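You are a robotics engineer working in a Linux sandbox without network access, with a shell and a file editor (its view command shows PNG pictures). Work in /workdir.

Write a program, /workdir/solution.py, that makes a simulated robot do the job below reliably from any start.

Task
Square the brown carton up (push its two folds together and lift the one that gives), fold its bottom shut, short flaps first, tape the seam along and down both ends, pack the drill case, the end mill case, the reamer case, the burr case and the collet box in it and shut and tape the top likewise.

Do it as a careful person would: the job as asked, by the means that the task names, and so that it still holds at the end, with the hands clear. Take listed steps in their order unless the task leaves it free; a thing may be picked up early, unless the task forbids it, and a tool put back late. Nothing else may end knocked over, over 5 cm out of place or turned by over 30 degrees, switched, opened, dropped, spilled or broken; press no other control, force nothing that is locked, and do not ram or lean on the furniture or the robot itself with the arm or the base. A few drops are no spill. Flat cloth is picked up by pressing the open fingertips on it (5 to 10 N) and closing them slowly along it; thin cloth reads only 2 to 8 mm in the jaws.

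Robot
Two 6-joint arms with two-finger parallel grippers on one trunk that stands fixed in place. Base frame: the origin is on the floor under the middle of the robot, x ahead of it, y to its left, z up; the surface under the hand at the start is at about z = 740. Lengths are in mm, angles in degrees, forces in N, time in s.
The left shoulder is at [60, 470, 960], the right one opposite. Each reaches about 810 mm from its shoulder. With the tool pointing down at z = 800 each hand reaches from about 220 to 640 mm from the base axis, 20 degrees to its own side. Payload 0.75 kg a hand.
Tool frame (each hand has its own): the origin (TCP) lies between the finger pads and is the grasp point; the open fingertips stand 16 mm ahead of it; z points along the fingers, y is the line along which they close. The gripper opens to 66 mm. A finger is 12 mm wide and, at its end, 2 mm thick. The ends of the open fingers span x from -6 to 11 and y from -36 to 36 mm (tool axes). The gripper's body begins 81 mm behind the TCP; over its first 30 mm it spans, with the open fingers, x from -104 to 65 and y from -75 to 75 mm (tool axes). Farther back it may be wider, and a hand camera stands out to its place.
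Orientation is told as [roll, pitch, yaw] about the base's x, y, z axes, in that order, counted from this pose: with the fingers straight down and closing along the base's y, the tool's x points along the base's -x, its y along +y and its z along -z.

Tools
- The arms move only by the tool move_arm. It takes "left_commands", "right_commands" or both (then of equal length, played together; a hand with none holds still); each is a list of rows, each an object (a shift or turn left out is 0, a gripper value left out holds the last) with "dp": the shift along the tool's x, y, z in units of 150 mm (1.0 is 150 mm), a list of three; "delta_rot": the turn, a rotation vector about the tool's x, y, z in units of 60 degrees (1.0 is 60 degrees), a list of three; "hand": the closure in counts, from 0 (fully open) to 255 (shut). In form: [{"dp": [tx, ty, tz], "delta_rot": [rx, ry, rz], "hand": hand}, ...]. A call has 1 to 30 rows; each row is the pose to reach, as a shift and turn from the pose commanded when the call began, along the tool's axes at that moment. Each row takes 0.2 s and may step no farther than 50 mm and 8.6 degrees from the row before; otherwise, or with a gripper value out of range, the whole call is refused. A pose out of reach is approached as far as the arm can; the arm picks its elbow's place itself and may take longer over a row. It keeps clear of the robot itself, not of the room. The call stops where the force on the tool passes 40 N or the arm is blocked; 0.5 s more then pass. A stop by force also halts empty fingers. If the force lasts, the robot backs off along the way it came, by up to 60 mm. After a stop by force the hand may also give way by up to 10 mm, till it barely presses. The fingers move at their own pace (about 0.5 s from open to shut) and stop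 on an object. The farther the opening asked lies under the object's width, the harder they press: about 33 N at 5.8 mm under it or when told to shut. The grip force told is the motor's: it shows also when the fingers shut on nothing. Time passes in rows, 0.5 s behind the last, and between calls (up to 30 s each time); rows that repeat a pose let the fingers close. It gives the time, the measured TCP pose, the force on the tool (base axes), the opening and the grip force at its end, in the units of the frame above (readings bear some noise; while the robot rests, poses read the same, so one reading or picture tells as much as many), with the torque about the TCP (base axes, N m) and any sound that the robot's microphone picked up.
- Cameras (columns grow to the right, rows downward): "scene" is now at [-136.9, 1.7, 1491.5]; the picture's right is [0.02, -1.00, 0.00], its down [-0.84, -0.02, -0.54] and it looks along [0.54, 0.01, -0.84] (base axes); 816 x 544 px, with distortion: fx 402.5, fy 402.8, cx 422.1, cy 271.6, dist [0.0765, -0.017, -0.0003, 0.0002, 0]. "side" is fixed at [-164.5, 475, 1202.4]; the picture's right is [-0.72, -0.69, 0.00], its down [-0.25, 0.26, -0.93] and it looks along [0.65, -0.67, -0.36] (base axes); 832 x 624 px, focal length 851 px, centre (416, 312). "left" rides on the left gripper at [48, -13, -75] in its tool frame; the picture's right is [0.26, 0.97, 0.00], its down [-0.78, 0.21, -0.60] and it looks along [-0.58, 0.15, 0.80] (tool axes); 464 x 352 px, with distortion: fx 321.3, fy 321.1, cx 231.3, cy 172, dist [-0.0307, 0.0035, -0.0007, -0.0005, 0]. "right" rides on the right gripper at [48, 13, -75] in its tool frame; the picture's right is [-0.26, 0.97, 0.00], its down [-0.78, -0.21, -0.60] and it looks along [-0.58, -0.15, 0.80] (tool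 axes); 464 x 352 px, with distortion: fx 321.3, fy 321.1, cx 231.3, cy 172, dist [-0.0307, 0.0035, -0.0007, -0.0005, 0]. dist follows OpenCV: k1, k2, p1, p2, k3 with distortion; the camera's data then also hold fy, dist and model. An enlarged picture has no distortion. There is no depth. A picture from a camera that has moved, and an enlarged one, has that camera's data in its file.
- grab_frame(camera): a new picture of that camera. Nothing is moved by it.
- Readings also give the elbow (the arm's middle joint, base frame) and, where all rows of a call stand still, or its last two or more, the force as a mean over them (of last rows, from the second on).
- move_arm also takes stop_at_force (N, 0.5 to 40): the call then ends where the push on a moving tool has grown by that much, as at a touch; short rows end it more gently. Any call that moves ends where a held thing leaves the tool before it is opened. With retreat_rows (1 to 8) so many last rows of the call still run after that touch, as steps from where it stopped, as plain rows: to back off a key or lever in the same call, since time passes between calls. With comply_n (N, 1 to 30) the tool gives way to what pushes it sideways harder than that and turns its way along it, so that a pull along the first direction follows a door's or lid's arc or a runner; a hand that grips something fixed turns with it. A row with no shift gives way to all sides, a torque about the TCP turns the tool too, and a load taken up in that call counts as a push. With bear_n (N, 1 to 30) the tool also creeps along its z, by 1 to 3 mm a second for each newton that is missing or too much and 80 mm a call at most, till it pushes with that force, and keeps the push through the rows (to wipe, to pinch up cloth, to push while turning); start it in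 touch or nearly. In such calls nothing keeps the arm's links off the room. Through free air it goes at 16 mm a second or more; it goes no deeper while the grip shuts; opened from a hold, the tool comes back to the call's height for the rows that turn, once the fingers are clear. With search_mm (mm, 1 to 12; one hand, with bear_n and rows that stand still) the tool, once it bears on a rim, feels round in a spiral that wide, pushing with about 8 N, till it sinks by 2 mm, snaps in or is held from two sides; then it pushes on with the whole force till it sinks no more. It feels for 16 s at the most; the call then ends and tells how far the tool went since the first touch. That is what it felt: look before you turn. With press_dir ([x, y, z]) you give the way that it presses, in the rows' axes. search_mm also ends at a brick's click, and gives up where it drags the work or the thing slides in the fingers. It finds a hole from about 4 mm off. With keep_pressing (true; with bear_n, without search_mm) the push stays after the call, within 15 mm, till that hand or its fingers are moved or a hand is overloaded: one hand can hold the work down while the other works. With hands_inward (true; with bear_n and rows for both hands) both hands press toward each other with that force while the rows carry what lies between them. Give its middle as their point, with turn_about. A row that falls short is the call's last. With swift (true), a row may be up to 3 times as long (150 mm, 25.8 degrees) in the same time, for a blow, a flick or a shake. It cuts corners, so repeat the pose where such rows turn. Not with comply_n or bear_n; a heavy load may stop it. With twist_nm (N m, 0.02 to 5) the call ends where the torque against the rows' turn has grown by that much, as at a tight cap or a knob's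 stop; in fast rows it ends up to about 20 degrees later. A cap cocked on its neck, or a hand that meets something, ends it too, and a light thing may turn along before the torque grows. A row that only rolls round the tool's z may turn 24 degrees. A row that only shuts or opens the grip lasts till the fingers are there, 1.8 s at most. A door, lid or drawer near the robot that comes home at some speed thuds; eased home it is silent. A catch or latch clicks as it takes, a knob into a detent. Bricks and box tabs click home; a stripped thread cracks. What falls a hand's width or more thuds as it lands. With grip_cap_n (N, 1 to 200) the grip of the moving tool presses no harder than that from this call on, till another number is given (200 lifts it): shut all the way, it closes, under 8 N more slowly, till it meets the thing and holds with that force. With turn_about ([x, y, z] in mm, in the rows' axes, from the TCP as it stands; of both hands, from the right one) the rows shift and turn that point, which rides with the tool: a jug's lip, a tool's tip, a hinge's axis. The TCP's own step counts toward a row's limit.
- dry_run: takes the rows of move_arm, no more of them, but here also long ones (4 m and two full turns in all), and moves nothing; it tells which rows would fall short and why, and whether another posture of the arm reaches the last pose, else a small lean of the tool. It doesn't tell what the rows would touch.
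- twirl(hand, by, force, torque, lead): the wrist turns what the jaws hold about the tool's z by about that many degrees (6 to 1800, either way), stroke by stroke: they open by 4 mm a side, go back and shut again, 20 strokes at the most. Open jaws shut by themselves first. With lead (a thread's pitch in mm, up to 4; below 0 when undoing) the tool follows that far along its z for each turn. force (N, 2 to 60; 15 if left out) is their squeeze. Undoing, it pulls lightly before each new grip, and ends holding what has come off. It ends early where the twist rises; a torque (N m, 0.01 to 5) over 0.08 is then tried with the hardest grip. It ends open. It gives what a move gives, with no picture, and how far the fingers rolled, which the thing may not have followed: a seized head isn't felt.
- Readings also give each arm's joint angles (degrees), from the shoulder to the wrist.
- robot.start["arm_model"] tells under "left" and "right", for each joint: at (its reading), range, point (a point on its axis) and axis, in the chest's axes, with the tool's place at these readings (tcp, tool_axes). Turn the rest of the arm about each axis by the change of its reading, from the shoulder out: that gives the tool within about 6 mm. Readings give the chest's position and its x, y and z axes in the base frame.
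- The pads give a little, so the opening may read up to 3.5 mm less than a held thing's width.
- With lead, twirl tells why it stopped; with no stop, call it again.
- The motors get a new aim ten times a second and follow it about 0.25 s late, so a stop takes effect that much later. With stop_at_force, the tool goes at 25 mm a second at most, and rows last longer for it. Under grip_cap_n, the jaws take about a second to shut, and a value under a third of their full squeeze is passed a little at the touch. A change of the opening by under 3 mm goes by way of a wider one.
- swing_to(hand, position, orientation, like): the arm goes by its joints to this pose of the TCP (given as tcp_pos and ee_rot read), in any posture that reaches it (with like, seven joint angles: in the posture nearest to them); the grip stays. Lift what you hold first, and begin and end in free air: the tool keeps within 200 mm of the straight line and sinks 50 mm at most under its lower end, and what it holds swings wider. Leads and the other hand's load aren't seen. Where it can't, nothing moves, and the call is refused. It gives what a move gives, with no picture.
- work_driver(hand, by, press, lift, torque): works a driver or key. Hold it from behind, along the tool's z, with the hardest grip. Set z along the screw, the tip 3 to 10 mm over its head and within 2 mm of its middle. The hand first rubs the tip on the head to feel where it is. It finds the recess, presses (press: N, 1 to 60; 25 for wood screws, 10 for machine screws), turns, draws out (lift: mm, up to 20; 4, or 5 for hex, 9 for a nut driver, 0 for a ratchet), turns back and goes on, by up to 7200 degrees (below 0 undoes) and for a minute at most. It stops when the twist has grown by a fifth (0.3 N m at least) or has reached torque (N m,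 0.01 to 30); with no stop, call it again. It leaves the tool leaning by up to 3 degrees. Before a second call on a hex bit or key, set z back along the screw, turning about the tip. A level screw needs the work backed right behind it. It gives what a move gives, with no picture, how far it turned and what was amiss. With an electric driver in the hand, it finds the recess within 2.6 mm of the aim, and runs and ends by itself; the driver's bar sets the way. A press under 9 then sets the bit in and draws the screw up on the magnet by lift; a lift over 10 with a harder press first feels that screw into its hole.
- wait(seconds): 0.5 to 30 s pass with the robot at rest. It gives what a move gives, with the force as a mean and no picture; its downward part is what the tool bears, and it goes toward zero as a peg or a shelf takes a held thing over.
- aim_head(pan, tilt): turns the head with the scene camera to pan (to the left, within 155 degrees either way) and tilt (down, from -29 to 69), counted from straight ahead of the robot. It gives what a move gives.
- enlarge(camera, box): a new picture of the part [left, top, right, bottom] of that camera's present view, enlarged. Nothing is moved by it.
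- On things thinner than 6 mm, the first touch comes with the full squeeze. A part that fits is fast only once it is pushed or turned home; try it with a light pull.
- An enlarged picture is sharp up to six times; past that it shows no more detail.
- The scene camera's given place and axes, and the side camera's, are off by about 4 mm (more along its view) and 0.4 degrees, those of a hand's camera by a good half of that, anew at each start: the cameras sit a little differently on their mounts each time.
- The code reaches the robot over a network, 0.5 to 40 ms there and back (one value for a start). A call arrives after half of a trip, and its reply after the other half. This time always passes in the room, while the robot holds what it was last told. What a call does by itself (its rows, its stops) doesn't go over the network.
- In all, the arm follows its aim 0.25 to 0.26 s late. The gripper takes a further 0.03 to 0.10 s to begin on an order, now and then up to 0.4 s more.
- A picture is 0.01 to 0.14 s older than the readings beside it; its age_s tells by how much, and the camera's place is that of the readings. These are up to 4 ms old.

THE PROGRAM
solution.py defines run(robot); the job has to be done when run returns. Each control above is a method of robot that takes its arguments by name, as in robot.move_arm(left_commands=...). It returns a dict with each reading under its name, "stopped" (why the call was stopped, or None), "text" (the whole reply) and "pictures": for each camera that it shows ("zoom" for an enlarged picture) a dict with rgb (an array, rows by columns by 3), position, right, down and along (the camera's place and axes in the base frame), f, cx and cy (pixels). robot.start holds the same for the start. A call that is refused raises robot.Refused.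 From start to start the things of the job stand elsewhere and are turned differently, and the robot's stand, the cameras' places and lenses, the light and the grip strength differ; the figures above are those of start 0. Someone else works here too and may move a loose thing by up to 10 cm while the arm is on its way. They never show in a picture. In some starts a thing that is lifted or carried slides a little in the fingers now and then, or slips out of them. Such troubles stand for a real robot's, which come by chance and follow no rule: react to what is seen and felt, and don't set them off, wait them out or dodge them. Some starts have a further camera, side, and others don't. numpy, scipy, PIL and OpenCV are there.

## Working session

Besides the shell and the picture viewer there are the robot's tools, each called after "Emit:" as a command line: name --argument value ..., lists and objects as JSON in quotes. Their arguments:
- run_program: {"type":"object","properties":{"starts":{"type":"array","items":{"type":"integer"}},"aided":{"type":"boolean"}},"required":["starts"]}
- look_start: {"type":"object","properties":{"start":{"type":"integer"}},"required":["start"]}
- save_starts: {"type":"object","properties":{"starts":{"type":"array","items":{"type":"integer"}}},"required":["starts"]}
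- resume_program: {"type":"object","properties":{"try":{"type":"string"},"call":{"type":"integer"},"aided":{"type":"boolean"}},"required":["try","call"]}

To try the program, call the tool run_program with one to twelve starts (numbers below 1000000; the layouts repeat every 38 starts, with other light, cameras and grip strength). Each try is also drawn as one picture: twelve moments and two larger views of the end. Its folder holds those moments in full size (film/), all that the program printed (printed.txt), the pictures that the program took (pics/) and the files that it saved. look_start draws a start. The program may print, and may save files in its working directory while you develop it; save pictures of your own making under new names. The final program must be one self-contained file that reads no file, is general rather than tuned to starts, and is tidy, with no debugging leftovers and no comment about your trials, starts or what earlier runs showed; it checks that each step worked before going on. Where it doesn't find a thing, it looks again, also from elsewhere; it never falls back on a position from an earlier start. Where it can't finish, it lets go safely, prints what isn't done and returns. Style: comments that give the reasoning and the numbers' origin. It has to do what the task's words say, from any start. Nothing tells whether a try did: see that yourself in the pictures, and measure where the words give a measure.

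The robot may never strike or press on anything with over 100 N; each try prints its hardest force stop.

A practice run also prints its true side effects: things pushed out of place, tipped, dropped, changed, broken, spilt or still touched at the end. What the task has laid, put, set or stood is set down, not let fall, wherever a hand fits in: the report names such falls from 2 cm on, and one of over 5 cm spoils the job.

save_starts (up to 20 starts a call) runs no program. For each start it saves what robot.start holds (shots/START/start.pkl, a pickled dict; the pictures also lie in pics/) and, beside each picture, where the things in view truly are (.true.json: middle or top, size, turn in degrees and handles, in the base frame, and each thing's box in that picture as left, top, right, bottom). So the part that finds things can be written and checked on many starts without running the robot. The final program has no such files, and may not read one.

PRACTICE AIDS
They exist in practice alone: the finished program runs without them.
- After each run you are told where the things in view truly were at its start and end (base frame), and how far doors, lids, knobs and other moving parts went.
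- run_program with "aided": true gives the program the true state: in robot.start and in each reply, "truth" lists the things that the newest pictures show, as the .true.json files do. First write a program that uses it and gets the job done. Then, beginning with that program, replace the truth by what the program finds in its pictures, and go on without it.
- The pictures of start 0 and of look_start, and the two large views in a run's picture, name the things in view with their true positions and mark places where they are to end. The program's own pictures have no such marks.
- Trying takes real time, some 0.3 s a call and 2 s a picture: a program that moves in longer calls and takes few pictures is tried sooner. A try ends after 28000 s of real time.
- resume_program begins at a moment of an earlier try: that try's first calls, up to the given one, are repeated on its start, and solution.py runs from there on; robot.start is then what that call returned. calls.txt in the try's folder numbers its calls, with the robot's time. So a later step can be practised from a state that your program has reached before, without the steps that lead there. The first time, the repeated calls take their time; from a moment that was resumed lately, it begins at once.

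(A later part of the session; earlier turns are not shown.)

```bash
cd /workdir; cat src/f_plan.py; cat src/e_paths.py
```

```text
# ---------------------------------------------------------------------------------------------
# Planning

def gun_boxes(place):
    return [Box(placed(vec(*middle), place, GUN_HEIGHT), rot(Z, place[2]), vec(*size) / 2)
            for middle, size in GUN_SHAPE]


def gun_route(start, end, grip, obstacles):
    """Joint angles that carry the gun directly and as low as gives it 20 mm of room; shoulder and
    elbow bend away from the even glide for that."""
    def score(route):
        poses = [chain(RIGHT, a + k * (b - a))[0] for a, b in zip([start] + route, route) for k in (0.5, 1)]
        guns = [pose.p + (GUN_POINTS - grip.p) @ grip.R @ pose.R.T for pose in poses[:-1]]
        return min(20, *(clearance(gun, obstacles) for gun in guns)) - 0.04 * np.mean(guns, (0, 1))[2]

    ways = np.linspace(start, end, 5)[1:-1]
    return max(([q + k * vec(0, shoulder, elbow, 0, 0, 0) for q, k in zip(ways, (1, 1, 0.6))] + [end]
                for shoulder in range(0, -25, -4) for elbow in range(-6, 25, 6)), key=score)


def flat_sweep(places):
    """Points that the flat carton passes when it is dragged through places."""
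    return np.vstack([placed(FLAT, a + k * (b - a)) for a, b in zip(places, places[1:])
                      for k in np.linspace(0, 1, 2 + int(np.abs(b - a) @ (1, 1, 3) / 30))])


def stirred(start, via, end):
    """Places that turn the flat carton at `via`. Two fingertips have too little grip to turn it
    on the spot; while it slides in small circles, the table hardly resists 15 degrees a round."""
    count = 12 * int(np.ceil(abs(end[2] - start[2]) / 15))
    circles = [vec(*via[:2], start[2] + (end[2] - start[2]) * k / count) + 18 * heading(30 * k)
               for k in range(count)]
    return [start, *circles, end]


def plan_drag(start, obstacles):
    """Places that take the flat carton to where it is squared, with its left fold to the left.
    It is turned where there is room, and kept to the right as far as the gun lets the right
    hand work there, since that leaves more of the table to the cases."""
    start, best = vec(*start[:2], wrap(start[2] + 90) - 90), (-np.inf, None)
    for end in (vec(x, y, -90) for y in range(-250, -124, 25) for x in (400, 380, 420, 440)):
        room = min(clearance(hand_points(beside_folds(end, 0)[1], 0), obstacles),
                   clearance(placed(FLAT, end), obstacles), 25)
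        cost = 0.04 * (end[1] + 250) + 0.03 * abs(end[0] - 400)
        for share in (0.5, 1, 0) if room - cost > best[0] else ():
            via = (start + share * (end - start))[:2]
            places = [start, vec(*via, start[2]), vec(*via, -90), end]
            score = min(room, clearance(flat_sweep(places), obstacles)) - cost
            best = max(best, (score, places), key=lambda option: option[0])
    return best[1]


def best_drawing(options, outline, obstacles):
    """Of (hand, point, way), the hand and path with the most room for it and for the outline of
    what it draws, or None."""
    best = -4, None
    for hand, point, way in options:
        room = min(12, *(clearance(outline + k * way, obstacles) for k in (0.6, 1)))
        for lean, roll in ((lean, roll) for lean in (20, 30, 38, 44, 48) for roll in (0, 90, -90)):
            path = drawing(hand, point, way, lean, roll)
            score = min(room, *(ease(hand, pose, 0, obstacles) for pose in path)) - lean / 20
            best = max(best, (score, (hand, path)), key=lambda option: option[0])
    return best[1]


def drawing_gun(place, obstacles):
    """A gun that stands on edge is drawn across by its roll and falls flat, on its plate if there
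    is room. One that lies flat is drawn nearer by its handle."""
    frame = gun_frame(place)
    if abs(place[3]) == 90:
        point = carried(GUN_PARTS[1][0], frame).mean(0) + 55 * Z
        ways = [side * 60 * frame.R[:, 2] for side in (-1, 1)]
    else:
        point = carried(vec(-110, -17.5, 0), frame) + 12 * Z
        ways = [80 * heading(azimuth(SHOULDER[RIGHT] - point) + turn) for turn in (0, -30, 30, -60, 60)]
    return best_drawing([(RIGHT, point, way) for way in ways], carried(GUN_POINTS, frame), obstacles)


def hanging_gun(place, obstacles):
    """For a gun that lies flat: from over its handle's end down to it, and up till it hangs;
    or None."""
    def path(turn, lean, share):
        pose = by_handle_end(place, lean, turn)
        way = share * 200 * heading(place[2]) + (1 - share) * 150 * unit((SHOULDER[RIGHT] - pose.p) * (1, 1, 0))
        return [shifted(pose, 70 * Z), pose, shifted(pose, 45 * Z), shifted(pose, 320 * Z + way)]

    def room(poses):
        return min(margin(RIGHT, poses, postures(RIGHT, poses[0])[0][0]),
                   *(ease(RIGHT, pose, 50, obstacles) for pose in poses), 12)

    best = max((path(turn, lean, share) for turn in (0, 12, -12) for lean in (0, 15, -15, 30, -30, 45, -45)
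                for share in (0.7, 0.35, 0)), key=room)
    return best if room(best) > -4 else None


def traffic(drag, gun):
    """Points that the carton, the gun or a hand will pass near the table."""
    lying = lying_middle(vec(*drag[-1][:2], 0, 0)) + 75 * Y
    cartons = [FOLDING._replace(height=UPRIGHT), PACKING]
    pairs = [squaring(drag[-1], angle) for angle in (0, 40, 90)]
    pairs += [standing_up(lying, 90, 0, gap=gap) for gap in (0, 25)]
    pairs += [turning_over(carton.rim - DEPTH / 2 * Z, carton.yaw, 0, gap=gap)
              for carton in cartons for gap in (0, 25)]
    points = [hand_points(pose, 60) for pair in pairs for pose in pair]
    points += [flat_sweep(stirred(drag[0], drag[1], drag[-1])), hand_points(on_gun(gun), 60)]
    points += [placed(GUN_POINTS, gun, GUN_HEIGHT)]
    points += [placed(lattice((-105, 105), (-80, 80), (0, 0)), vec(*cartons[0][:3]) * k
                      + vec(*cartons[1][:3]) * (1 - k)) for k in (0, 0.5, 1)]
    return np.vstack(points)


class Layout:
    """The cases on the table: how to hold them, and where to put them out of the way. Each
    choice is rated by its least room (mm), up to what is ample."""
    AMPLE = 12
    FINGER = 14                             # what an open finger takes up beside a case
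    SIDES = {LEFT: range(400, -60, -15), RIGHT: range(-760, -400, 15)}

    def __init__(self, table, fixed, passing, cases):
        self.table, self.fixed, self.cases = table, fixed, cases
        self.room = {name: table.room(passing[passing[:, 2] < TABLE + size[2] + 15])
                     for name, (_, size) in CASES.items()}
        self.carton = []                    # its boxes as it is now
        self.carry = 100                    # how high a case is lifted to pass over the rest
        self.parked = set()

    def others(self, name, beside=0):
        return [case_box(other, place, beside) for other, place in self.cases.items() if other != name]

    def obstacles(self, name):
        return self.fixed + self.carton + self.others(name)

    def aside(self, name, place):
        return self.room[name][self.table.cells(footprint(name, place))].min() - 12

    def apart(self, name, place):
        return min(clearance(footprint(name, place, self.FINGER), self.obstacles(name)),
                   clearance(footprint(name, place), self.others(name, self.FINGER)))

    def packable(self, name, place):
        return self.packing(name, place, PACKING)[0] - 4        # the carton is set down within 4 mm

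    def in_the_way(self, name):
        return self.aside(name, self.cases[name]) < -3

    def to_move(self):
        """The cases in the carton's way, and once those that would be hard to pack; leftmost first."""
        return [name for name, place in sorted(self.cases.items(), key=lambda item: -item[1][1])
                if self.in_the_way(name) or name not in self.parked and self.packable(name, place) < 0]

    def hold_room(self, name, place, hand, grasp, obstacles, height):
        room = self.AMPLE
        for pose in lifting(hand, on_table(name, grasp, place), height):
            room = room if room < -50 else min(room, ease(hand, pose, CASES[name][1][1] + 16, obstacles))
        return room

    def packing(self, name, place, carton):
        """The room, hand and grasp that are best for taking a case from a place into the carton."""
        obstacles = carton_boxes(carton) + self.fixed + self.others(name)
        return max(((self.hold_room(name, place, hand, grasp, obstacles, 190), hand, grasp)
                    for hand in HANDS for grasp in grasps(name, packing=True)), key=lambda option: option[0])

    def holds(self, name, place, hand, options):
        """Those grasps that serve at a place, the roomiest and plainest first."""
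        obstacles = self.obstacles(name)
        rooms = {grasp: self.hold_room(name, place, hand, grasp, obstacles, self.carry) for grasp in options}
        return sorted((grasp for grasp in options if rooms[grasp] > -4),
                      key=lambda grasp: np.abs(grasp[1:]) @ (0.1, 0.5, 0.1) - rooms[grasp])

    def best_place(self, name, hand, options, xs, ys, tests):
        best, move = 0, None
        for place in (vec(x, y, yaw) for yaw in (90, 0, 135, 45) for x in xs for y in ys):
            room = self.AMPLE - 4
            for test in tests:
                room = room if room <= best else min(room, test(name, place))
            for turned in (place, place + (0, 0, 180)) if room > best else ():
                for grasp in self.holds(name, turned, hand, options)[:1]:
                    best, move = room, (hand, grasp, turned)
        return move

    def all_holds(self, name):
        holds = {hand: self.holds(name, self.cases[name], hand, grasps(name, packing=False))[:8] for hand in HANDS}
        return {hand: options for hand, options in holds.items() if options}

    def parking(self, name):
        """The hand, grasp and place for moving a case, or None. Each hand fills its own side from
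        the far corner on. Failing that, a case that is in the way goes where it will have to be
        moved again: within the other hand's reach, or to wait for room near the carton."""
        holds = self.all_holds(name)
        sides = [(hand, range(590, 240, -15), self.SIDES[hand]) for hand in holds]
        searches = [(*side, (self.aside, self.apart, self.packable)) for side in sides]
        if len(holds) == 1:
            searches.append((*holds, range(400, 480, 15), (0, -15, 15, -30, 30), (self.apart,)))
        if self.in_the_way(name):
            searches += [(*side, (self.aside, self.apart)) for side in sides]
        moves = (self.best_place(name, hand, holds[hand], *where) for hand, *where in searches)
        return next(filter(None, moves), None)

    def drawing_near(self, name):
        """For a case that no grasp reaches. Drawn by its nearer end, it also swings into line."""
        size, options = CASES[name][1], []
        ends = placed(np.array([(k * (size[0] / 2 - 16), 0, size[2]) for k in (-1, 1)]), self.cases[name])
        for turn, hand in ((turn, hand) for turn in (0, -25, 25, -50, 50) for hand in HANDS):
            point = min(ends, key=lambda end: np.linalg.norm(end - SHOULDER[hand]))
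            options.append((hand, point, 65 * heading(azimuth(SHOULDER[hand] - point) + turn)))
        return best_drawing(options, footprint(name, self.cases[name]), self.obstacles(name))

    def toppling(self, name):
        """For a case that stands on its narrow side: drawn across by its top, it falls flat."""
        place = self.cases[name]
        point = vec(*place[:2], TABLE + CASES[name][1][1])
        return best_drawing([(hand, point, 35 * heading(place[2] + turn)) for hand in HANDS for turn in (90, -90)],
                            footprint(name, place), self.obstacles(name))


# ---------------------------------------------------------------------------------------------
# Where the hands go on the carton

# The rim's height when the carton stands on its bottom, and when it stands on its open flaps.
UPRIGHT, ON_FLAPS = TABLE + 98, TABLE + 172

# The carton is folded and taped where both hands reach over it, and turned so that the right
# wrist can take the gun round both ends. It is packed where both hands reach its floor.
FOLDING = Carton(382, -105, 138, 0, ON_FLAPS, (0, 0, 0, 0))
PACKING = Carton(352, 0, 92, 0, UPRIGHT, (0, 0, -70, -70))

FLAT = lattice((-175, 175), (-123, 123), (0, 10), 35)       # points of the flat carton


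def pressing_flat(place, height=0, push=0):
    """The open jaws on the middle of the flat carton, which is 12 mm thick there."""
    return tip_at(vec(*place[:2], TABLE + 12 + height), rot(Z, place[2] + 90) @ DOWN, -push * Z)


SLIDE = 13                                  # room for a fingertip beside each fold


def squaring(place, angle, push=0, inward=0):
    """The left hand against the flat carton's left fold and the right hand on its right one,
    which has risen on an arc by `angle` (2 when flat). They push together along the diagonal,
    and the right one also `inward` along its wall. The carton has first been slid against the
    left. At a lean of 24 a finger's edge is nearly upright, and bears on the crease itself."""
    way, middle = heading(place[2]), vec(*place[:2], TABLE)
    fold = middle - ((LONG + SHORT) / 2 + SLIDE) * way
    wall = way * cos(angle) + Z * sin(angle)
    corner = fold + LONG * way + 3.5 * Z + SHORT * wall
    diagonal = unit(corner - fold)
    left = leaning(way, np.interp(angle, [10, 40, 90], [25, 40, 46]), -90)
    right = leaning(-way, np.interp(angle, [10, 35, 90, 135], [24, 36, 42, 28]), 90)
    return (tip_at(fold + Z, left, 0.9 * push * (diagonal @ way) * way - 3 * Z),
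            tip_at(corner, right, -push * diagonal - inward * wall))


def beside_folds(place, height, push=0):
    """Both hands' fingertips `height` over the table, clear of the flat carton's folds."""
    left, right = (pose._replace(p=pose.p + (TABLE + 2 + height - tip_of(pose)[2]) * Z, push=-push * Z)
                   for pose in squaring(place, 0))
    return left, right._replace(p=right.p + 2 * SLIDE * heading(place[2]))


def holding(middle, yaw, roll, pitch, push=0, gap=0):
    """Both hands pressing on the middles of the short walls. The right fingertips are a pivot;
    the open left jaws, which lie across at `roll` 0, turn the carton about its length. The left
    fingers point `pitch` away from the side that is uppermost at roll 0."""
    along = heading(yaw)
    jaws = rot(along, roll) @ heading(yaw - 90)
    fingers = -along * cos(pitch) - np.cross(jaws, along) * sin(pitch)
    reach = (LONG / 2 + 3 + gap) * along
    return (tip_at(middle + reach, axes(fingers, jaws), -push * along),
            tip_at(middle - reach, leaning(heading(90 + 0.45 * (yaw - 90)), 68), push * along))


def standing_up(middle, yaw, roll, push=0, gap=0):
    """A quarter turn takes the top, which lies away from the robot, down."""
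    return holding(middle, yaw, roll, 22 * cos(roll), push, gap)


def turning_over(middle, yaw, roll, push=0, gap=0):
    """A half turn from roll 180 to 0. The pitch keeps the left wrist over the table and within
    its range."""
    return holding(middle, yaw, roll, np.interp(cos(roll), [-1, 1], [-42, 35]), push, gap)


def short_flap(carton, hand, inward, height, push=(0, 0)):
    """A hand, open by 56 mm, with its inner finger at a place measured from its short flap's
    crease, pushing inward and down. The other finger stays outside the wall."""
    hinge, _, way = carton.sides[HANDS.index(hand)]
    R = leaning(way, 12, 90) @ rot(Y, -4)
    return tip_at(hinge + inward * way + (height - 3) * Z, R, push[0] * way - push[1] * Z,
                  side=np.sign(R[:, 1] @ way) * 28)


def short_flaps(carton):
    """Pairs of poses that fold the right hand's short flap and then the left one's, with the 4 N
    that a crease takes. Pushed at once, only the weaker would give, and the carton would slide.
    So the other hand backs the wall meanwhile: the left from outside with its inner finger, and
    the right, whose flap is down by then, with its outer one."""
    left, right = (partial(short_flap, carton, hand) for hand in HANDS)
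    arc = [(50 * sin(angle) - 4 * cos(angle), 50 * cos(angle), (4 * cos(angle), 4 * sin(angle)))
           for angle in range(0, 106, 15)]
    pairs = [(left(-35, 85), right(-35, 85)), (left(-24, -8), right(-22, 50)), (left(-6, -8), right(-4, 50))]
    pairs += [(left(-6, -8, (max(how[2][0], 0), 0)), right(*how)) for how in arc]
    pairs += [(left(*how), right(52, -15, (0, 3))) for how in ((-20, -5), (-22, 50), (-4, 50))]
    pairs += [(left(*how), right(52, -15, (max(how[2][0], 0), 3))) for how in arc]
    return pairs + [(left(*how), right(*how)) for how in ((46, -20, (0, 2)), (36, -36))]


def on_flap(carton, side, angle, radius, gap=0):
    """The point `gap` off the outer face of a flap at an angle, and that face's normal."""
    hinge, _, inward = carton.sides[side]
    normal = Z * sin(angle) - inward * cos(angle)
    return hinge + inward + radius * (Z * cos(angle) + inward * sin(angle)) + (2 + gap) * normal, normal


NEAR, FAR = 2, 3


def long_flaps(carton, angle, pushes=(0, 0), gap=0, beyond=0, roll=None):
    """The right fingertips on the near long flap and one open left finger on the far one. Once
    these are flat, the left hand rolls to 0, which puts a finger on each. Under flaps that are
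    spread the hands come in flatter and more from the side."""
    spread = [-70, 0]
    radius = np.interp(angle, [30, 90], [58, 50]) + beyond
    (far, out_far), (near, out_near) = (on_flap(carton, side, angle, radius, gap) for side in (FAR, NEAR))
    way = -heading(carton.yaw - np.interp(angle, spread, [60, 25]))
    left = leaning(way, 43, np.interp(angle, [0, 90], [-100, -60]) if roll is None else roll)
    way = heading(carton.yaw - np.interp(angle, spread + [90], [52, 65, 90]))
    right = leaning(way, np.interp(angle, spread + [90], [54, 37, 30]), 85)
    # The fingertips pass each other by 30 mm, so they push along their line lest the carton turn.
    slant = 30 * cos(angle) / ((near - far) @ carton.across) * carton.along
    return (tip_at(far + 25 * carton.along, left, -pushes[0] * (out_far + slant), side=31),
            tip_at(near - 5 * carton.along, right, -pushes[1] * (out_near - slant)))


def spreading(carton, angle, pushes=(0, 0), gap=0, beyond=0):
    """The shut left fingers inside the far long flap and the open right ones inside the near
    one, which they bend outward by `angle`. Their taper keeps them off a flap that is upright."""
    poses = []
    for side, push, taper in zip((FAR, NEAR), pushes, (13, 22)):
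        inside = 2 + gap + np.interp(angle, [0, 30, 90], [taper, 9, 2])
        point, normal = on_flap(carton, side, -angle, 57 + beyond, -inside)
        if side == FAR:
            R = leaning(-carton.along, 25, -90)
        else:
            R, point = leaning(-carton.across, np.interp(angle, [0, 60], [24, 5]), 180), point + 5 * carton.along
        poses.append(tip_at(point, R, push * normal))
    return poses


# In the gun's frame: the axle of the roller, and the tool on the handle. The fingers lean
# towards the roller, so that they are near the gun's middle and clear of its roll.
ROLLER, GUN_WEIGHT = vec(141.5, -50.5, 0), 5.4
GUN_SHAPE = [((-91, -17.5, 0), (122, 20, 34)), ((69, 0, -2), (168, 125, 54))]
GUN_POINTS = np.vstack([lattice(*block(*part)[[0, -1]].T) for part in GUN_SHAPE])


def gun_grip(lean):
    return Pose(vec(-50, -17.5, -1), axes(vec(sin(lean), 0, -cos(lean)), -Y))


def on_gun(place):
    """The tool on the gun that lies at a place. A gun in line with the arm would take the wrist to
    its stop, so then the jaws turn it a little as they shut."""
    def room(pose):
        top = shifted(pose, 110 * Z)
        return min(5, margin(RIGHT, [top, pose], postures(RIGHT, top)[0][0]))

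    grip = gun_grip(46)                     # once lifted, it sags till its handle meets the rail
    return max((Pose(placed(grip.p, place, GUN_HEIGHT), rot(Z, place[2] + turn) @ grip.R)
                for turn in (0, 4, -4, 8, -8, 12, -12)), key=room)


def by_handle_end(place, lean, turn):
    """The tool across the end of the handle, with either side of the gun up. Held there, the gun
    swings through between the fingers and hangs 270 mm under them."""
    frame = gun_frame(place)
    R = axes(frame.R[:, 0] * sin(lean) - Z * cos(lean), -frame.R[:, 1])
    return Pose(vec(*carried(vec(-115, -17.5, 0), frame)[:2], TABLE + 27), rot(Z, turn) @ R)


def laying_gun(place):
    """The hanging gun is lowered on its far end and drawn back, so that it lies down on its plate.
    The fingers' first lean starts it the right way."""
    way = (190, 300, 0), (190, 245, 0), (90, 215, 0.5), (20, 165, 1), (0, 100, 1), (0, 30, 1), (0, 0, 1)
    paths = [[shifted(by_handle_end(place, 30 + share * (lean - 30), turn), ahead * heading(place[2] + turn) + up * Z)
              for ahead, up, share in way] for turn in (0, 12, -12) for lean in (0, -15, -30)]
    return max(paths, key=lambda path: min(15, *(ease(RIGHT, pose, 50, [PLATE]) for pose in path)))


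BEFORE_END = -160, 15, 282                  # where a strip is begun, for `gunning`


def gunning(carton, grip, along, height, tilt, push=(0, 0)):
    """The tool when the gun's roller is `along` the seam and `height` over the rim, and pushes
    along and up. The handle points at the roller in the direction `tilt`: 270 is straight down."""
    frame = np.column_stack([carton.along * cos(angle) + Z * sin(angle) for angle in (tilt, tilt - 90)]
                            + [carton.across])
    lever, force = frame @ (ROLLER - grip.p), push[0] * carton.along + push[1] * Z
    return Pose(carton.rim + along * carton.along + height * Z - lever, frame @ grip.R,
                np.r_[force, np.cross(lever / 1000, force)])


# ---------------------------------------------------------------------------------------------
# Where the hands go with the cases

# Each case lies across the carton. Its place along and across, and the height of what it rests
# on: only flat cases lie at the ends, where the short flaps have to be bent down to stay shut.
# Then its tilt while it is put in, and the fingers' lean and place ahead of its middle: with
# these the gripper's rail, camera and mount pass the walls and flaps by 13 mm or more.
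Slot = namedtuple('Slot', 'along across rest tilt lean ahead')
SLOTS = {'drill case': Slot(-56, -8, 0, 26, 18, 26), 'end mill case': Slot(56, -8, 0, -26, 18, 26),
         'reamer case': Slot(0, -5, 0, 0, 12, 24), 'burr case': Slot(0, 22, 26, 0, 6, 22),
         'collet box': Slot(0, -46, 26, 0, 18, 0)}

# A way to hold a case: the turn from the case's length to the way in which the fingers lean,
# that lean and one to the side, and how far they are ahead of its middle.
Grasp = namedtuple('Grasp', 'turn lean sideways ahead')


def grasps(name, packing):
    """When a case is only moved on the table, the fingers may lean until the camera nears it,
    and sideways until one is 3 mm over the table and the other 6 mm under the lid."""
    size, slot = CASES[name][1], SLOTS[name]
    turns = range(0, 360, 90 if size[0] == size[1] else 180)
    if packing:
        return [Grasp(turn, slot.lean, 0, slot.ahead) for turn in turns]
    most = min(24, np.degrees((size[2] - 9) / (size[1] + 16)))
    return [Grasp(turn, lean, k * most, ahead) for k in (0, -0.5, 0.5, -1, 1)
            for ahead in {0, -slot.ahead, slot.ahead} for lean in range(-20, 51, 10) for turn in turns]


def in_hand(name, grasp):
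    """The tool in the axes of a case whose x is the way of the lean, from its underside's middle."""
    size = CASES[name][1]
    height = max(8, size[2] - 30, 3 + (size[1] / 2 + 8) * abs(sin(grasp.sideways)))
    return tip_at(vec(grasp.ahead, 0, height), rot(X, grasp.sideways) @ leaning(X, grasp.lean))


def on_table(name, grasp, place):
    tool, turn = in_hand(name, grasp), rot(Z, place[2] + grasp.turn)
    return Pose(vec(*place[:2], TABLE) + turn @ tool.p, turn @ tool.R)


def in_carton(name, grasp, carton, height=0, share=1):
    """The tool with a case `height` over its slot; with `share` 0, level over the middle."""
    along, across, rest, tilt = SLOTS[name][:4]
    up = Z * cos(share * tilt) + carton.along * sin(share * tilt)
    frame = np.column_stack([-carton.across, np.cross(carton.across, up), up])
    height += rest - (DEPTH - 4) + CASES[name][1][1] / 2 * abs(sin(share * tilt))
    middle = carton.rim + share * along * carton.along + across * carton.across + height * Z
    tool = in_hand(name, grasp)
    return Pose(middle + frame @ tool.p, frame @ tool.R)


def drawing(hand, point, way, lean, roll):
    """The shut fingertips come down on a point and draw it along `way`, pressing with 6 N. They
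    lean away from the shoulder, which lengthens the arm's reach, and follow the forearm as it
    steepens, which keeps the wrist off its singularity."""
    out = unit((point - SHOULDER[hand]) * (1, 1, 0))
    first, last = (leaning(out, angle, roll) for angle in (lean, lean + 0.2 * way @ out))
    return [tip_at(point + 70 * Z - 15 * out, first), tip_at(point + 15 * Z, first), tip_at(point, first, -6 * Z),
            tip_at(point + way, last, -6 * Z), tip_at(point + way + 15 * Z, last), tip_at(point + way + 70 * Z, last)]


def case_box(name, place, beside=0):
    size = CASES[name][1]
    return Box(vec(*place[:2], TABLE + size[2] / 2), rot(Z, place[2]), size / 2 + beside * Y)


def footprint(name, place, beside=0):
    half = CASES[name][1] * (0.5, 0.5, 0) + beside * Y
    return placed(half * [(x, y, 0) for x in (-1, -0.66, -0.33, 0, 0.33, 0.66, 1) for y in (-1, 0, 1)], place)


def carton_boxes(carton):
    return [Box(corner + (a + b) / 2, axes(b, a), vec(4, np.linalg.norm(a), np.linalg.norm(b)) / 2)
            for corner, a, b in carton.panels()]


def hand_points(pose, opening):
    return pose.p + np.vstack([BODY, finger_points(opening)]) @ pose.R.T


def ease(hand, pose, opening, obstacles):
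    """The room (mm or degrees) that a hand has at a pose with its wrist bent down: to its arm's
    limits, to the wrist's singularity and to the obstacles. Within 15 mm of full stretch the force
    reading runs wild and stops the arm."""
    (q, _), reach = postures(hand, pose)
    spare = min(nearest_posture(hand, pose, q)[1], q[4] - 10, reach / 3 - 1)
    return spare - 100 if spare < 4 else min(2 * spare, clearance(hand_points(pose, opening), obstacles))


def lifting(hand, pose, height):
    """From a grasp straight up, and on up towards the shoulder, where the arm reaches higher."""
    inward = unit((SHOULDER[hand] - pose.p) * (1, 1, 0))
    return [pose, shifted(pose, 45 * Z), shifted(pose, height * (Z + 0.2 * inward))]
```

```bash
cd /workdir; cat src/a_model.py src/b_arms.py
```

```text
"""Square, fold, tape, pack and seal the brown carton.

The carton is too light to stay put under one hand, so every fold is made by both hands pushing
against each other. The joints are soft, so each pose carries the push that is expected there, and
the command is set beyond the pose by as much as the joints will give. Things are found by fitting
the outline of a small model to their colour in the picture.

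Lengths are in mm, angles in degrees and forces in N, in the base frame unless a comment says
otherwise. On the carton, `along` runs with the seam towards the left hand's end, and `across`
runs at right angles to it towards the long wall that is nearer the robot.
"""
from collections import namedtuple
from copy import copy
from functools import partial

import cv2
import numpy as np
from scipy.optimize import least_squares, minimize
from scipy.spatial.transform import Rotation


class Trouble(Exception):
    """A step did not work; the message tells what was seen or felt."""


# ---------------------------------------------------------------------------------------------
# Geometry

X, Y, Z = np.eye(3)
NONE = np.zeros(3)
TABLE = 740.0                               # height of the table top
DOWN = np.diag([-1.0, 1.0, -1.0])           # the tool's axes at roll = pitch = yaw = 0

# A tool pose: TCP, axes, and the force (optionally also the torque, N m) that it is to exert.
Pose = namedtuple('Pose', 'p R push', defaults=[NONE])


def vec(*values):
    return np.array(values, float)


def unit(v):
    return v / np.linalg.norm(v)


def sin(degrees):
    return np.sin(np.radians(degrees))


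def cos(degrees):
    return np.cos(np.radians(degrees))


def heading(degrees):
    return vec(cos(degrees), sin(degrees), 0)


def azimuth(v):
    return np.degrees(np.arctan2(v[1], v[0]))


def wrap(degrees, period=360):
    return (degrees + period / 2) % period - period / 2


def rot(axis, degrees):
    x, y, z = unit(axis)
    K = np.array([[0, -z, y], [z, 0, -x], [-y, x, 0]])
    return np.eye(3) + sin(degrees) * K + (1 - cos(degrees)) * K @ K


def turn_between(R0, R1):
    """The rotation vector, in degrees about the axes of R0, that leads to R1."""
    return Rotation.from_matrix(R0.T @ R1).as_rotvec(degrees=True)


def axes(z, y):
    """Tool axes with the fingers along z, closing as nearly along y as they can."""
    z = unit(z)
    x = unit(np.cross(y, z))
    return np.column_stack([x, np.cross(z, x), z])


def leaning(way, lean, roll=0):
    """Fingers that point `lean` from straight down towards `way`. At roll 0 the jaws are level
    and the gripper's bulky side (its -x) is uppermost."""
    return axes(way * sin(lean) - Z * cos(lean), np.cross(Z, way)) @ rot(Z, roll)


TIP = vec(3, 0, 16)                         # the end of the shut fingers, in the tool's axes


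def tip_at(point, R, push=NONE, side=0):
    """The pose that puts the fingertips' end at a point; with `side`, the end of the finger that
    stands so far along the tool's y."""
    return Pose(point - R @ (TIP + side * Y), R, push)


def tip_of(pose, side=0):
    return pose.p + pose.R @ (TIP + side * Y)


def carried(points, pose):
    """Points that are given in a pose's axes."""
    return pose.p + points @ pose.R.T


def shifted(pose, by):
    return Pose(pose.p + by, pose.R)


def between(a, b, step, turn):
    """How many rows a straight move takes."""
    return max(1, int(np.ceil(max(np.linalg.norm(b.p - a.p) / step,
                                  np.linalg.norm(turn_between(a.R, b.R)) / turn) - 1e-6)))


def blend(a, b, rows):
    """The poses of a straight move from a to b, without a itself."""
    turn = turn_between(a.R, b.R)
    first, last = (np.r_[pose.push, NONE][:6] for pose in (a, b))
    return [Pose(a.p + k * (b.p - a.p),
                 a.R @ Rotation.from_rotvec(k * turn, degrees=True).as_matrix(),
                 first + k * (last - first)) for k in np.arange(1, rows + 1) / rows]


# ---------------------------------------------------------------------------------------------
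# The arms' model. Lengths and ranges are those of robot.start['arm_model']; the right arm is the
# left one mirrored.

LEFT, RIGHT = HANDS = ('left', 'right')
MIRROR = {LEFT: -1, RIGHT: 1}
SHOULDER = {LEFT: vec(60, 470, 960), RIGHT: vec(60, -470, 960)}
UPPER_ARM, FOREARM, HAND_LENGTH = vec(60, 0, 300), 300.0, 200.0
RANGES = np.array([[-175, 175], [-104, 70], [2, 178], [-175, 175], [-105, 126], [-175, 175]])

# Joint stiffness (N m per radian) and the lag from friction (degrees), fitted to the difference
# between commanded and read joint angles.
STIFFNESS = vec(78, 265, 227, 45, 80, 20)
FRICTION_LAG = vec(0.12, 0.45, 0.38, 0.17, 0.1, 0.1)


def chain(hand, q):
    """The tool's pose at joint angles q, and the Jacobian (m and radians)."""
    s = MIRROR[hand]
    waist = rot(Z, s * q[0])
    fore = waist @ rot(Y, q[1] + q[2])
    rolled = fore @ rot(Z, s * q[3])
    R = rolled @ rot(Y, q[4]) @ rot(Z, s * q[5])
    elbow = SHOULDER[hand] + waist @ rot(Y, q[1]) @ UPPER_ARM
    wrist = elbow + FOREARM * fore[:, 2]
    p = wrist + HAND_LENGTH * R[:, 2]
    spin = np.array([s * Z, waist[:, 1], waist[:, 1], s * fore[:, 2], rolled[:, 1], s * R[:, 2]])
    lever = (p - np.array([SHOULDER[hand], SHOULDER[hand], elbow, wrist, wrist, wrist])) / 1000
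    return Pose(p, R), np.hstack([np.cross(spin, lever), spin]).T


def postures(hand, pose):
    """Joint angles for a pose with the wrist bent down and with it bent up, and the reach that
    is left over (mm)."""
    s = MIRROR[hand]
    wrist = pose.p - HAND_LENGTH * pose.R[:, 2] - SHOULDER[hand]
    upper, distance = np.linalg.norm(UPPER_ARM), np.linalg.norm(wrist)
    crook = np.degrees(np.arctan2(UPPER_ARM[0], UPPER_ARM[2]))
    bend = np.arccos(np.clip((distance ** 2 - upper ** 2 - FOREARM ** 2) / (2 * upper * FOREARM),
                             -1, 1))
    lift = (np.arctan2(np.hypot(*wrist[:2]), wrist[2])
            - np.arctan2(FOREARM * np.sin(bend), upper + FOREARM * np.cos(bend)))
    arm = [s * azimuth(wrist), np.degrees(lift) - crook, np.degrees(bend) + crook]
    M = (rot(Z, s * arm[0]) @ rot(Y, arm[1] + arm[2])).T @ pose.R
    pitch = np.degrees(np.arccos(np.clip(M[2, 2], -1, 1)))
    first, last = s * azimuth(M[:, 2]), s * azimuth([-M[2, 0], M[2, 1]])
    return ([vec(*arm, first, pitch, last), vec(*arm, wrap(first + 180), -pitch, wrap(last + 180))],
            upper + FOREARM - distance)


def nearest_posture(hand, pose, q):
    """The joint angles for a pose that lie nearest q, and their margin to the arm's limits."""
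    both, spare = postures(hand, pose)
    best = min(both, key=lambda option: np.abs(option - q).sum())
    return best, min(spare, (best - RANGES[:, 0]).min(), (RANGES[:, 1] - best).min())


def margin(hand, poses, q):
    """The least margin (mm or degrees) along straight moves through poses, beginning at q. A
    joint that would have to jump, as near the wrist's singularity, counts against it."""
    least = nearest_posture(hand, poses[0], q)[1]
    for a, b in zip(poses, poses[1:]):
        for pose in blend(a, b, between(a, b, 25, 5)):
            following, spare = nearest_posture(hand, pose, q)
            least, q = min(least, spare, 30 - np.abs(following - q).max()), following
    return least


def droop(q, J):
    """How far the joints sink under the arm's own weight (degrees), fitted like STIFFNESS."""
    fore = sin(q[1] + q[2])
    return vec(0, 0.15 + 1.05 * sin(q[1] + 11.3) + 0.45 * fore - J[2, 4], 0.8 * fore - 0.35,
               -3.5 * J[2, 3], -J[2, 4], 0)


def lattice(xs, ys, zs, pitch=14):
    sides = [np.linspace(a, b, int(abs(b - a) / pitch) + 2) for a, b in (xs, ys, zs)]
    return np.stack(np.meshgrid(*sides), -1).reshape(-1, 3)


def finger_points(opening, length=70):
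    """Corners of the fingers' cross-sections in the tool's axes: 10 mm by 2 mm at the end, and
    growing at 18 degrees on the edges and 21 degrees on the backs."""
    return np.array([TIP + (i * (5 + 0.32 * back), j * (opening / 2 + 2 + 0.38 * back), -back)
                     for back in range(0, length + 1, 10) for i in (-1, 0, 1) for j in (-1, 1)])


# The rest of the gripper in the tool's axes: finger rail, camera, mount and wrist.
BODY = np.vstack([lattice((-30, 30), (-75, 75), (-75, -100)),
                  lattice((40, 65), (-26, 26), (-70, -90)),
                  lattice((-40, -110), (-22, 22), (-100, -150)),
                  lattice((-28, 28), (-28, 28), (-100, -225), 30)])

# An obstacle: middle, axes and half sizes.
Box = namedtuple('Box', 'middle axes half')
PLATE = Box(vec(-20, 0, 783), np.eye(3), vec(200, 700, 50))     # the deck that bears the arms


def clearance(points, boxes):
    """The least distance from points to boxes, up to 60 mm; below 0 inside one."""
    least, middle = 60.0, points.mean(0)
    radius = np.linalg.norm(points - middle, axis=1).max()
    for box in boxes:
        if np.max(np.abs((middle - box.middle) @ box.axes) - box.half) - radius < least:
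            out = np.abs((points - box.middle) @ box.axes) - box.half
            least = min(least, (np.linalg.norm(np.maximum(out, 0), axis=1)
                                + np.minimum(out.max(1), 0)).min())
    return least


# ---------------------------------------------------------------------------------------------
# Moving

# Waist, shoulder and elbow at rest: the wrist is 500 mm over the table and out at the side, so
# the hand may turn any way there, and it hides none of the work from the head's camera.
REST = {LEFT: vec(18, -15, 100, 0, 85, 0), RIGHT: vec(-10, -15, 100, 0, 85, 0)}


def by_hand(pairs):
    """Pairs of (left pose, right pose) as each hand's path."""
    return dict(zip(HANDS, zip(*pairs)))


class Arm:
    """What has been asked of one arm, and how to ask so that it gets there."""

    def __init__(self, hand):
        self.hand = hand
        self.zero = np.zeros(6)             # true joint angles less the read ones
        self.load = (0.0, NONE)             # weight in the hand, and its middle in the tool's axes

    def restart(self, q):
        """Take the place where the arm is as its goal: at the beginning, and after a stop."""
        self.goal, self.q = chain(self.hand, q)[0], q
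        self.bias, self.drag = np.zeros(6), np.zeros(6)
        self.sent, self.guessed = self.command(self.q, NONE), True

    def command(self, q, push):
        """The pose to command so that the soft joints come to rest at q, exerting `push`."""
        self.drag = np.clip(self.drag + (q - self.q) / 0.15, -1, 1)
        self.q = q
        pose, J = chain(self.hand, q)
        weight, middle = self.load
        wrench = np.r_[push, NONE][:6] + np.r_[weight * Z, np.cross(pose.R @ middle / 1000, weight * Z)]
        give = np.degrees(J.T @ wrench / STIFFNESS)
        aim = q - self.zero - droop(q, J) + FRICTION_LAG * self.drag + self.bias + give
        return chain(self.hand, aim)[0]


class Motion:
    """Moves of one or both hands. Arguments named `paths`, `poses` or `jaws` map hands to theirs."""

    def __init__(self, robot):
        self.robot, self.reading, self.heard = robot, robot.start, ''
        self.arms = {hand: Arm(hand) for hand in HANDS}
        self.restart()

    def call(self, name, **arguments):
        try:
            reply = getattr(self.robot, name)(**arguments)
        except self.robot.Refused as refusal:
            raise Trouble(f'{name} was refused: {refusal}') from None
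        if 'left_tcp_pos' in reply:
            self.reading = reply
        self.heard += ''.join(line for line in reply['text'].splitlines() if 'heard' in line)
        return reply

    def act(self, name, **arguments):
        """A call that moves."""
        try:
            reply = self.call(name, **arguments)
            if reply['stopped'] or 'out of reach' in reply['text']:
                raise Trouble(reply['stopped'] or 'a pose was out of reach')
        except Trouble:
            self.restart()
            raise

    def restart(self):
        for hand, arm in self.arms.items():
            arm.restart(self.joints(hand))

    def joints(self, hand):
        """The true joint angles. The third of the seven readings is a dummy."""
        return np.delete(self.reading[hand + '_joint angles'], 2) + self.arms[hand].zero

    def pose(self, hand):
        return chain(hand, self.joints(hand))[0]

    def set_zero(self, hand, zero):
        arm = self.arms[hand]
        arm.q, arm.zero = arm.q + zero - arm.zero, zero
        arm.goal = chain(hand, arm.q)[0]

    def opening(self, hand):
        return self.reading[hand + '_gripper_width']

    def goal(self, hand):
        return self.arms[hand].goal

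    def lag(self, hand):
        return self.goal(hand).p - self.pose(hand).p

    def send(self, rows, jaws=None, **options):
        """Play rows of (joint angles, push), at most 30 a call and less than half a turn."""
        commands = {hand: [] for hand in rows}
        last = [self.arms[hand].sent for hand in rows]
        for row in zip(*rows.values()):
            poses = [self.arms[hand].command(*wish) for hand, wish in zip(rows, row)]
            count = max(between(a, b, 49, 8.5) for a, b in zip(last, poses))    # a row's limits
            for hand, a, b in zip(rows, last, poses):
                commands[hand] += blend(a, b, count)
            last = poses
        while any(commands.values()):
            count = 0
            for row in zip(*(commands[hand][:30] for hand in rows)):
                if count and any(np.linalg.norm(turn_between(self.arms[hand].sent.R, pose.R)) > 160
                                 for hand, pose in zip(rows, row)):
                    break
                count += 1
            arguments = {}
            for hand in rows:
                origin = self.arms[hand].sent
                grip = {'hand': round(255 * (1 - min(jaws[hand], 66) / 66))} if hand in (jaws or ()) else {}
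                arguments[hand + '_commands'] = [
                    {'dp': (origin.R.T @ (pose.p - origin.p) / 150).tolist(),
                     'delta_rot': (turn_between(origin.R, pose.R) / 60).tolist(), **grip}
                    for pose in commands[hand][:count]]
            self.act('move_arm', **arguments, **options)
            for hand in rows:
                self.arms[hand].sent, commands[hand] = commands[hand][count - 1], commands[hand][count:]

    def follow(self, paths, step=30, turn=6, jaws=None, **options):
        """Move in straight lines through lists of poses, at `step` mm and `turn` degrees a row.
        A push changes by 1.5 N a row at most, since it stands for a shift of some millimetres."""
        rows = {hand: [] for hand in paths}
        last = {hand: self.goal(hand) for hand in paths}
        q = {hand: self.arms[hand].q for hand in paths}
        for poses in zip(*paths.values()):
            count = max(max(between(last[hand], pose, step, turn),
                            int(np.linalg.norm(pose.push[:3] - last[hand].push[:3]) / 1.5) + 1)
                        for hand, pose in zip(paths, poses))
            for hand, pose in zip(paths, poses):
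                for row in blend(last[hand], pose, count):
                    following, spare = nearest_posture(hand, row, q[hand])
                    if spare < 0 or np.abs(following - q[hand]).max() > 40:
                        raise Trouble(f'the {hand} hand cannot reach {np.round(row.p)}')
                    q[hand] = following
                    rows[hand].append((following, row.push))
                last[hand] = pose
        for hand in paths:
            self.arms[hand].goal = last[hand]
        self.send(rows, jaws, **options)

    def move(self, hand, *poses, jaw=None, **options):
        self.follow({hand: poses}, jaws=None if jaw is None else {hand: jaw}, **options)

    def both(self, *pairs, **options):
        self.follow(by_hand(pairs), **options)

    def grip(self, jaws, **options):
        self.follow({hand: [self.goal(hand)] * 2 for hand in jaws}, jaws=jaws, **options)

    def pinch(self, jaws, force):
        """Set the jaws on card, which springs in them; the robot may take that for a loss and stop."""
        for _ in range(3):
            try:
                return self.grip(jaws, grip_cap_n=force)
            except Trouble as trouble:
                if 'left the tool' not in str(trouble):
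                    raise

    def bend(self, poses, angles, pushes):
        """Take both hands through the pairs poses(angle, pushes) against a resistance that is not
        known. A hand that trails lacks as much push as its joints have given, and gets most of it."""
        for angle in angles:
            for _ in range(3):
                pair = poses(angle, pushes)
                self.both(pair, step=8)
                trails, gives = [], []
                for hand, pose in zip(HANDS, pair):
                    lever = unit(pose.push) @ chain(hand, self.arms[hand].q)[1][:3]
                    trails.append(self.lag(hand) @ unit(pose.push))
                    gives.append(1000 * np.sum(lever ** 2 / STIFFNESS))
                pushes = np.clip(pushes + 0.7 * np.divide(trails, np.maximum(gives, 1.5)), 1, 18)
                if max(trails) < 6:
                    break
        return pushes

    def trim(self, *hands):
        """In free air: take what the joints now miss their goal by into all later commands."""
        for hand in hands:
            arm = self.arms[hand]
            arm.bias = arm.bias + arm.q - self.joints(hand)

    def glide(self, routes, jaws=None):
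        """Move by the joints through lists of joint angles; the hand that is done first waits."""
        rows = {}
        for hand, route in routes.items():
            q, rows[hand] = self.arms[hand].q, []
            for target in route:
                poses = [chain(hand, q + k * (target - q))[0] for k in np.linspace(0, 1, 9)]
                count = max(int(np.abs(target - q).max() / 8) + 1,
                            *(between(a, b, 40 / 8, 7.5 / 8) for a, b in zip(poses, poses[1:])))
                rows[hand] += [(angles, NONE) for angles in np.linspace(q, target, count + 1)[1:]]
                q = target
        count = max(map(len, rows.values()))
        for hand, row in rows.items():
            row += row[-1:] * (count - len(row))
            self.arms[hand].goal = chain(hand, row[-1][0])[0]
        self.send(rows, jaws)
        for hand in routes:
            if np.abs(self.joints(hand) - self.arms[hand].q).max() > 25:
                self.restart()
                raise Trouble(f'the {hand} arm took another posture than the one asked for')

    def folded(self, hand):
        """The arm drawn back and up in its own plane."""
        q = self.arms[hand].q
        return np.r_[q[0], REST[hand][1:3], q[3:]]

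    def rest(self, *hands, jaws=None):
        """Draw the arms back to their rest, leaving the wrists as they are."""
        self.glide({hand: [self.folded(hand), np.r_[REST[hand][:3], self.arms[hand].q[3:]]]
                    for hand in hands}, jaws)

    def swing(self, hand, q):
        """swing_to takes the wrist through its singularity. It also names a pose outright, whereas
        rows count from the last command, which after a stop is only guessed."""
        arm = self.arms[hand]
        arm.bias, arm.guessed = np.zeros(6), False
        arm.goal, arm.sent = chain(hand, q)[0], arm.command(q, NONE)
        turn = Rotation.from_matrix(arm.sent.R @ DOWN.T).as_euler('xyz', degrees=True)
        self.act('swing_to', hand=hand, position=arm.sent.p.tolist(), orientation=turn.tolist(),
                 like=np.insert(q, 2, 0).tolist())

    def travel(self, targets, jaws=None):
        """Go to joint angles by way of the rest, where the wrist has room to turn."""
        def resting(hand, bend):
            q = self.arms[hand].q
            return np.r_[REST[hand][:3], q[3], bend, q[5]]

        bends = {hand: self.arms[hand].q[4] for hand in targets}
        routes = {hand: [self.folded(hand), resting(hand, np.copysign(max(abs(bend), 30), bend))]
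                  for hand, bend in bends.items()}
        swings = [hand for hand in targets if bends[hand] * targets[hand][4] < 0 or self.arms[hand].guessed]
        if swings:
            self.glide({hand: [route[0], resting(hand, np.copysign(30, bends[hand]))]
                        for hand, route in routes.items()}, jaws)
            for hand in swings:
                self.swing(hand, resting(hand, np.copysign(30, targets[hand][4])))
            routes = {hand: [] for hand in targets}
        for hand, target in targets.items():
            arm = REST[hand][:3]
            routes[hand] += [np.r_[arm, target[3:]], np.r_[target[0], arm[1:], target[3:]], target]
        self.glide(routes, jaws)

    def begin(self, paths, jaws=None):
        """Travel to the first poses of paths, in the postures that can follow them best."""
        targets = {}
        for hand, poses in paths.items():
            options = [(margin(hand, poses, q), q) for q in postures(hand, poses[0])[0]]
            spare, targets[hand] = max(options, key=lambda option: min(option[0], 12) + (option[1][4] > 0))
            if spare < 0:
                raise Trouble(f'the {hand} hand cannot work at {np.round(poses[-1].p)}')
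        self.travel(targets, jaws)
        self.trim(*paths)

    def settle(self, *hands):
        """In free air: take up what the joints miss their goal by."""
        self.trim(*hands)
        self.follow({hand: [self.goal(hand)] for hand in hands})

    def lift(self, hand, by, **options):
        self.move(hand, shifted(self.goal(hand), by), **options)

    def back_out(self, hand):
        """From wherever a hand is: back along its fingers and up, as far as it reaches."""
        pose = self.goal(hand)
        back = shifted(pose, -20 * pose.R[:, 2])
        rise = max(0, TABLE + 210 - tip_of(back)[2])
        for share in (1, 0.6, 0.3):
            path = [Pose(pose.p, pose.R), *lifting(hand, back, max(45, share * rise))]
            if margin(hand, path, self.arms[hand].q) > 0 and postures(hand, path[-1])[1] > 25:
                self.move(hand, *path, step=15)
                break
        self.rest(hand)
```

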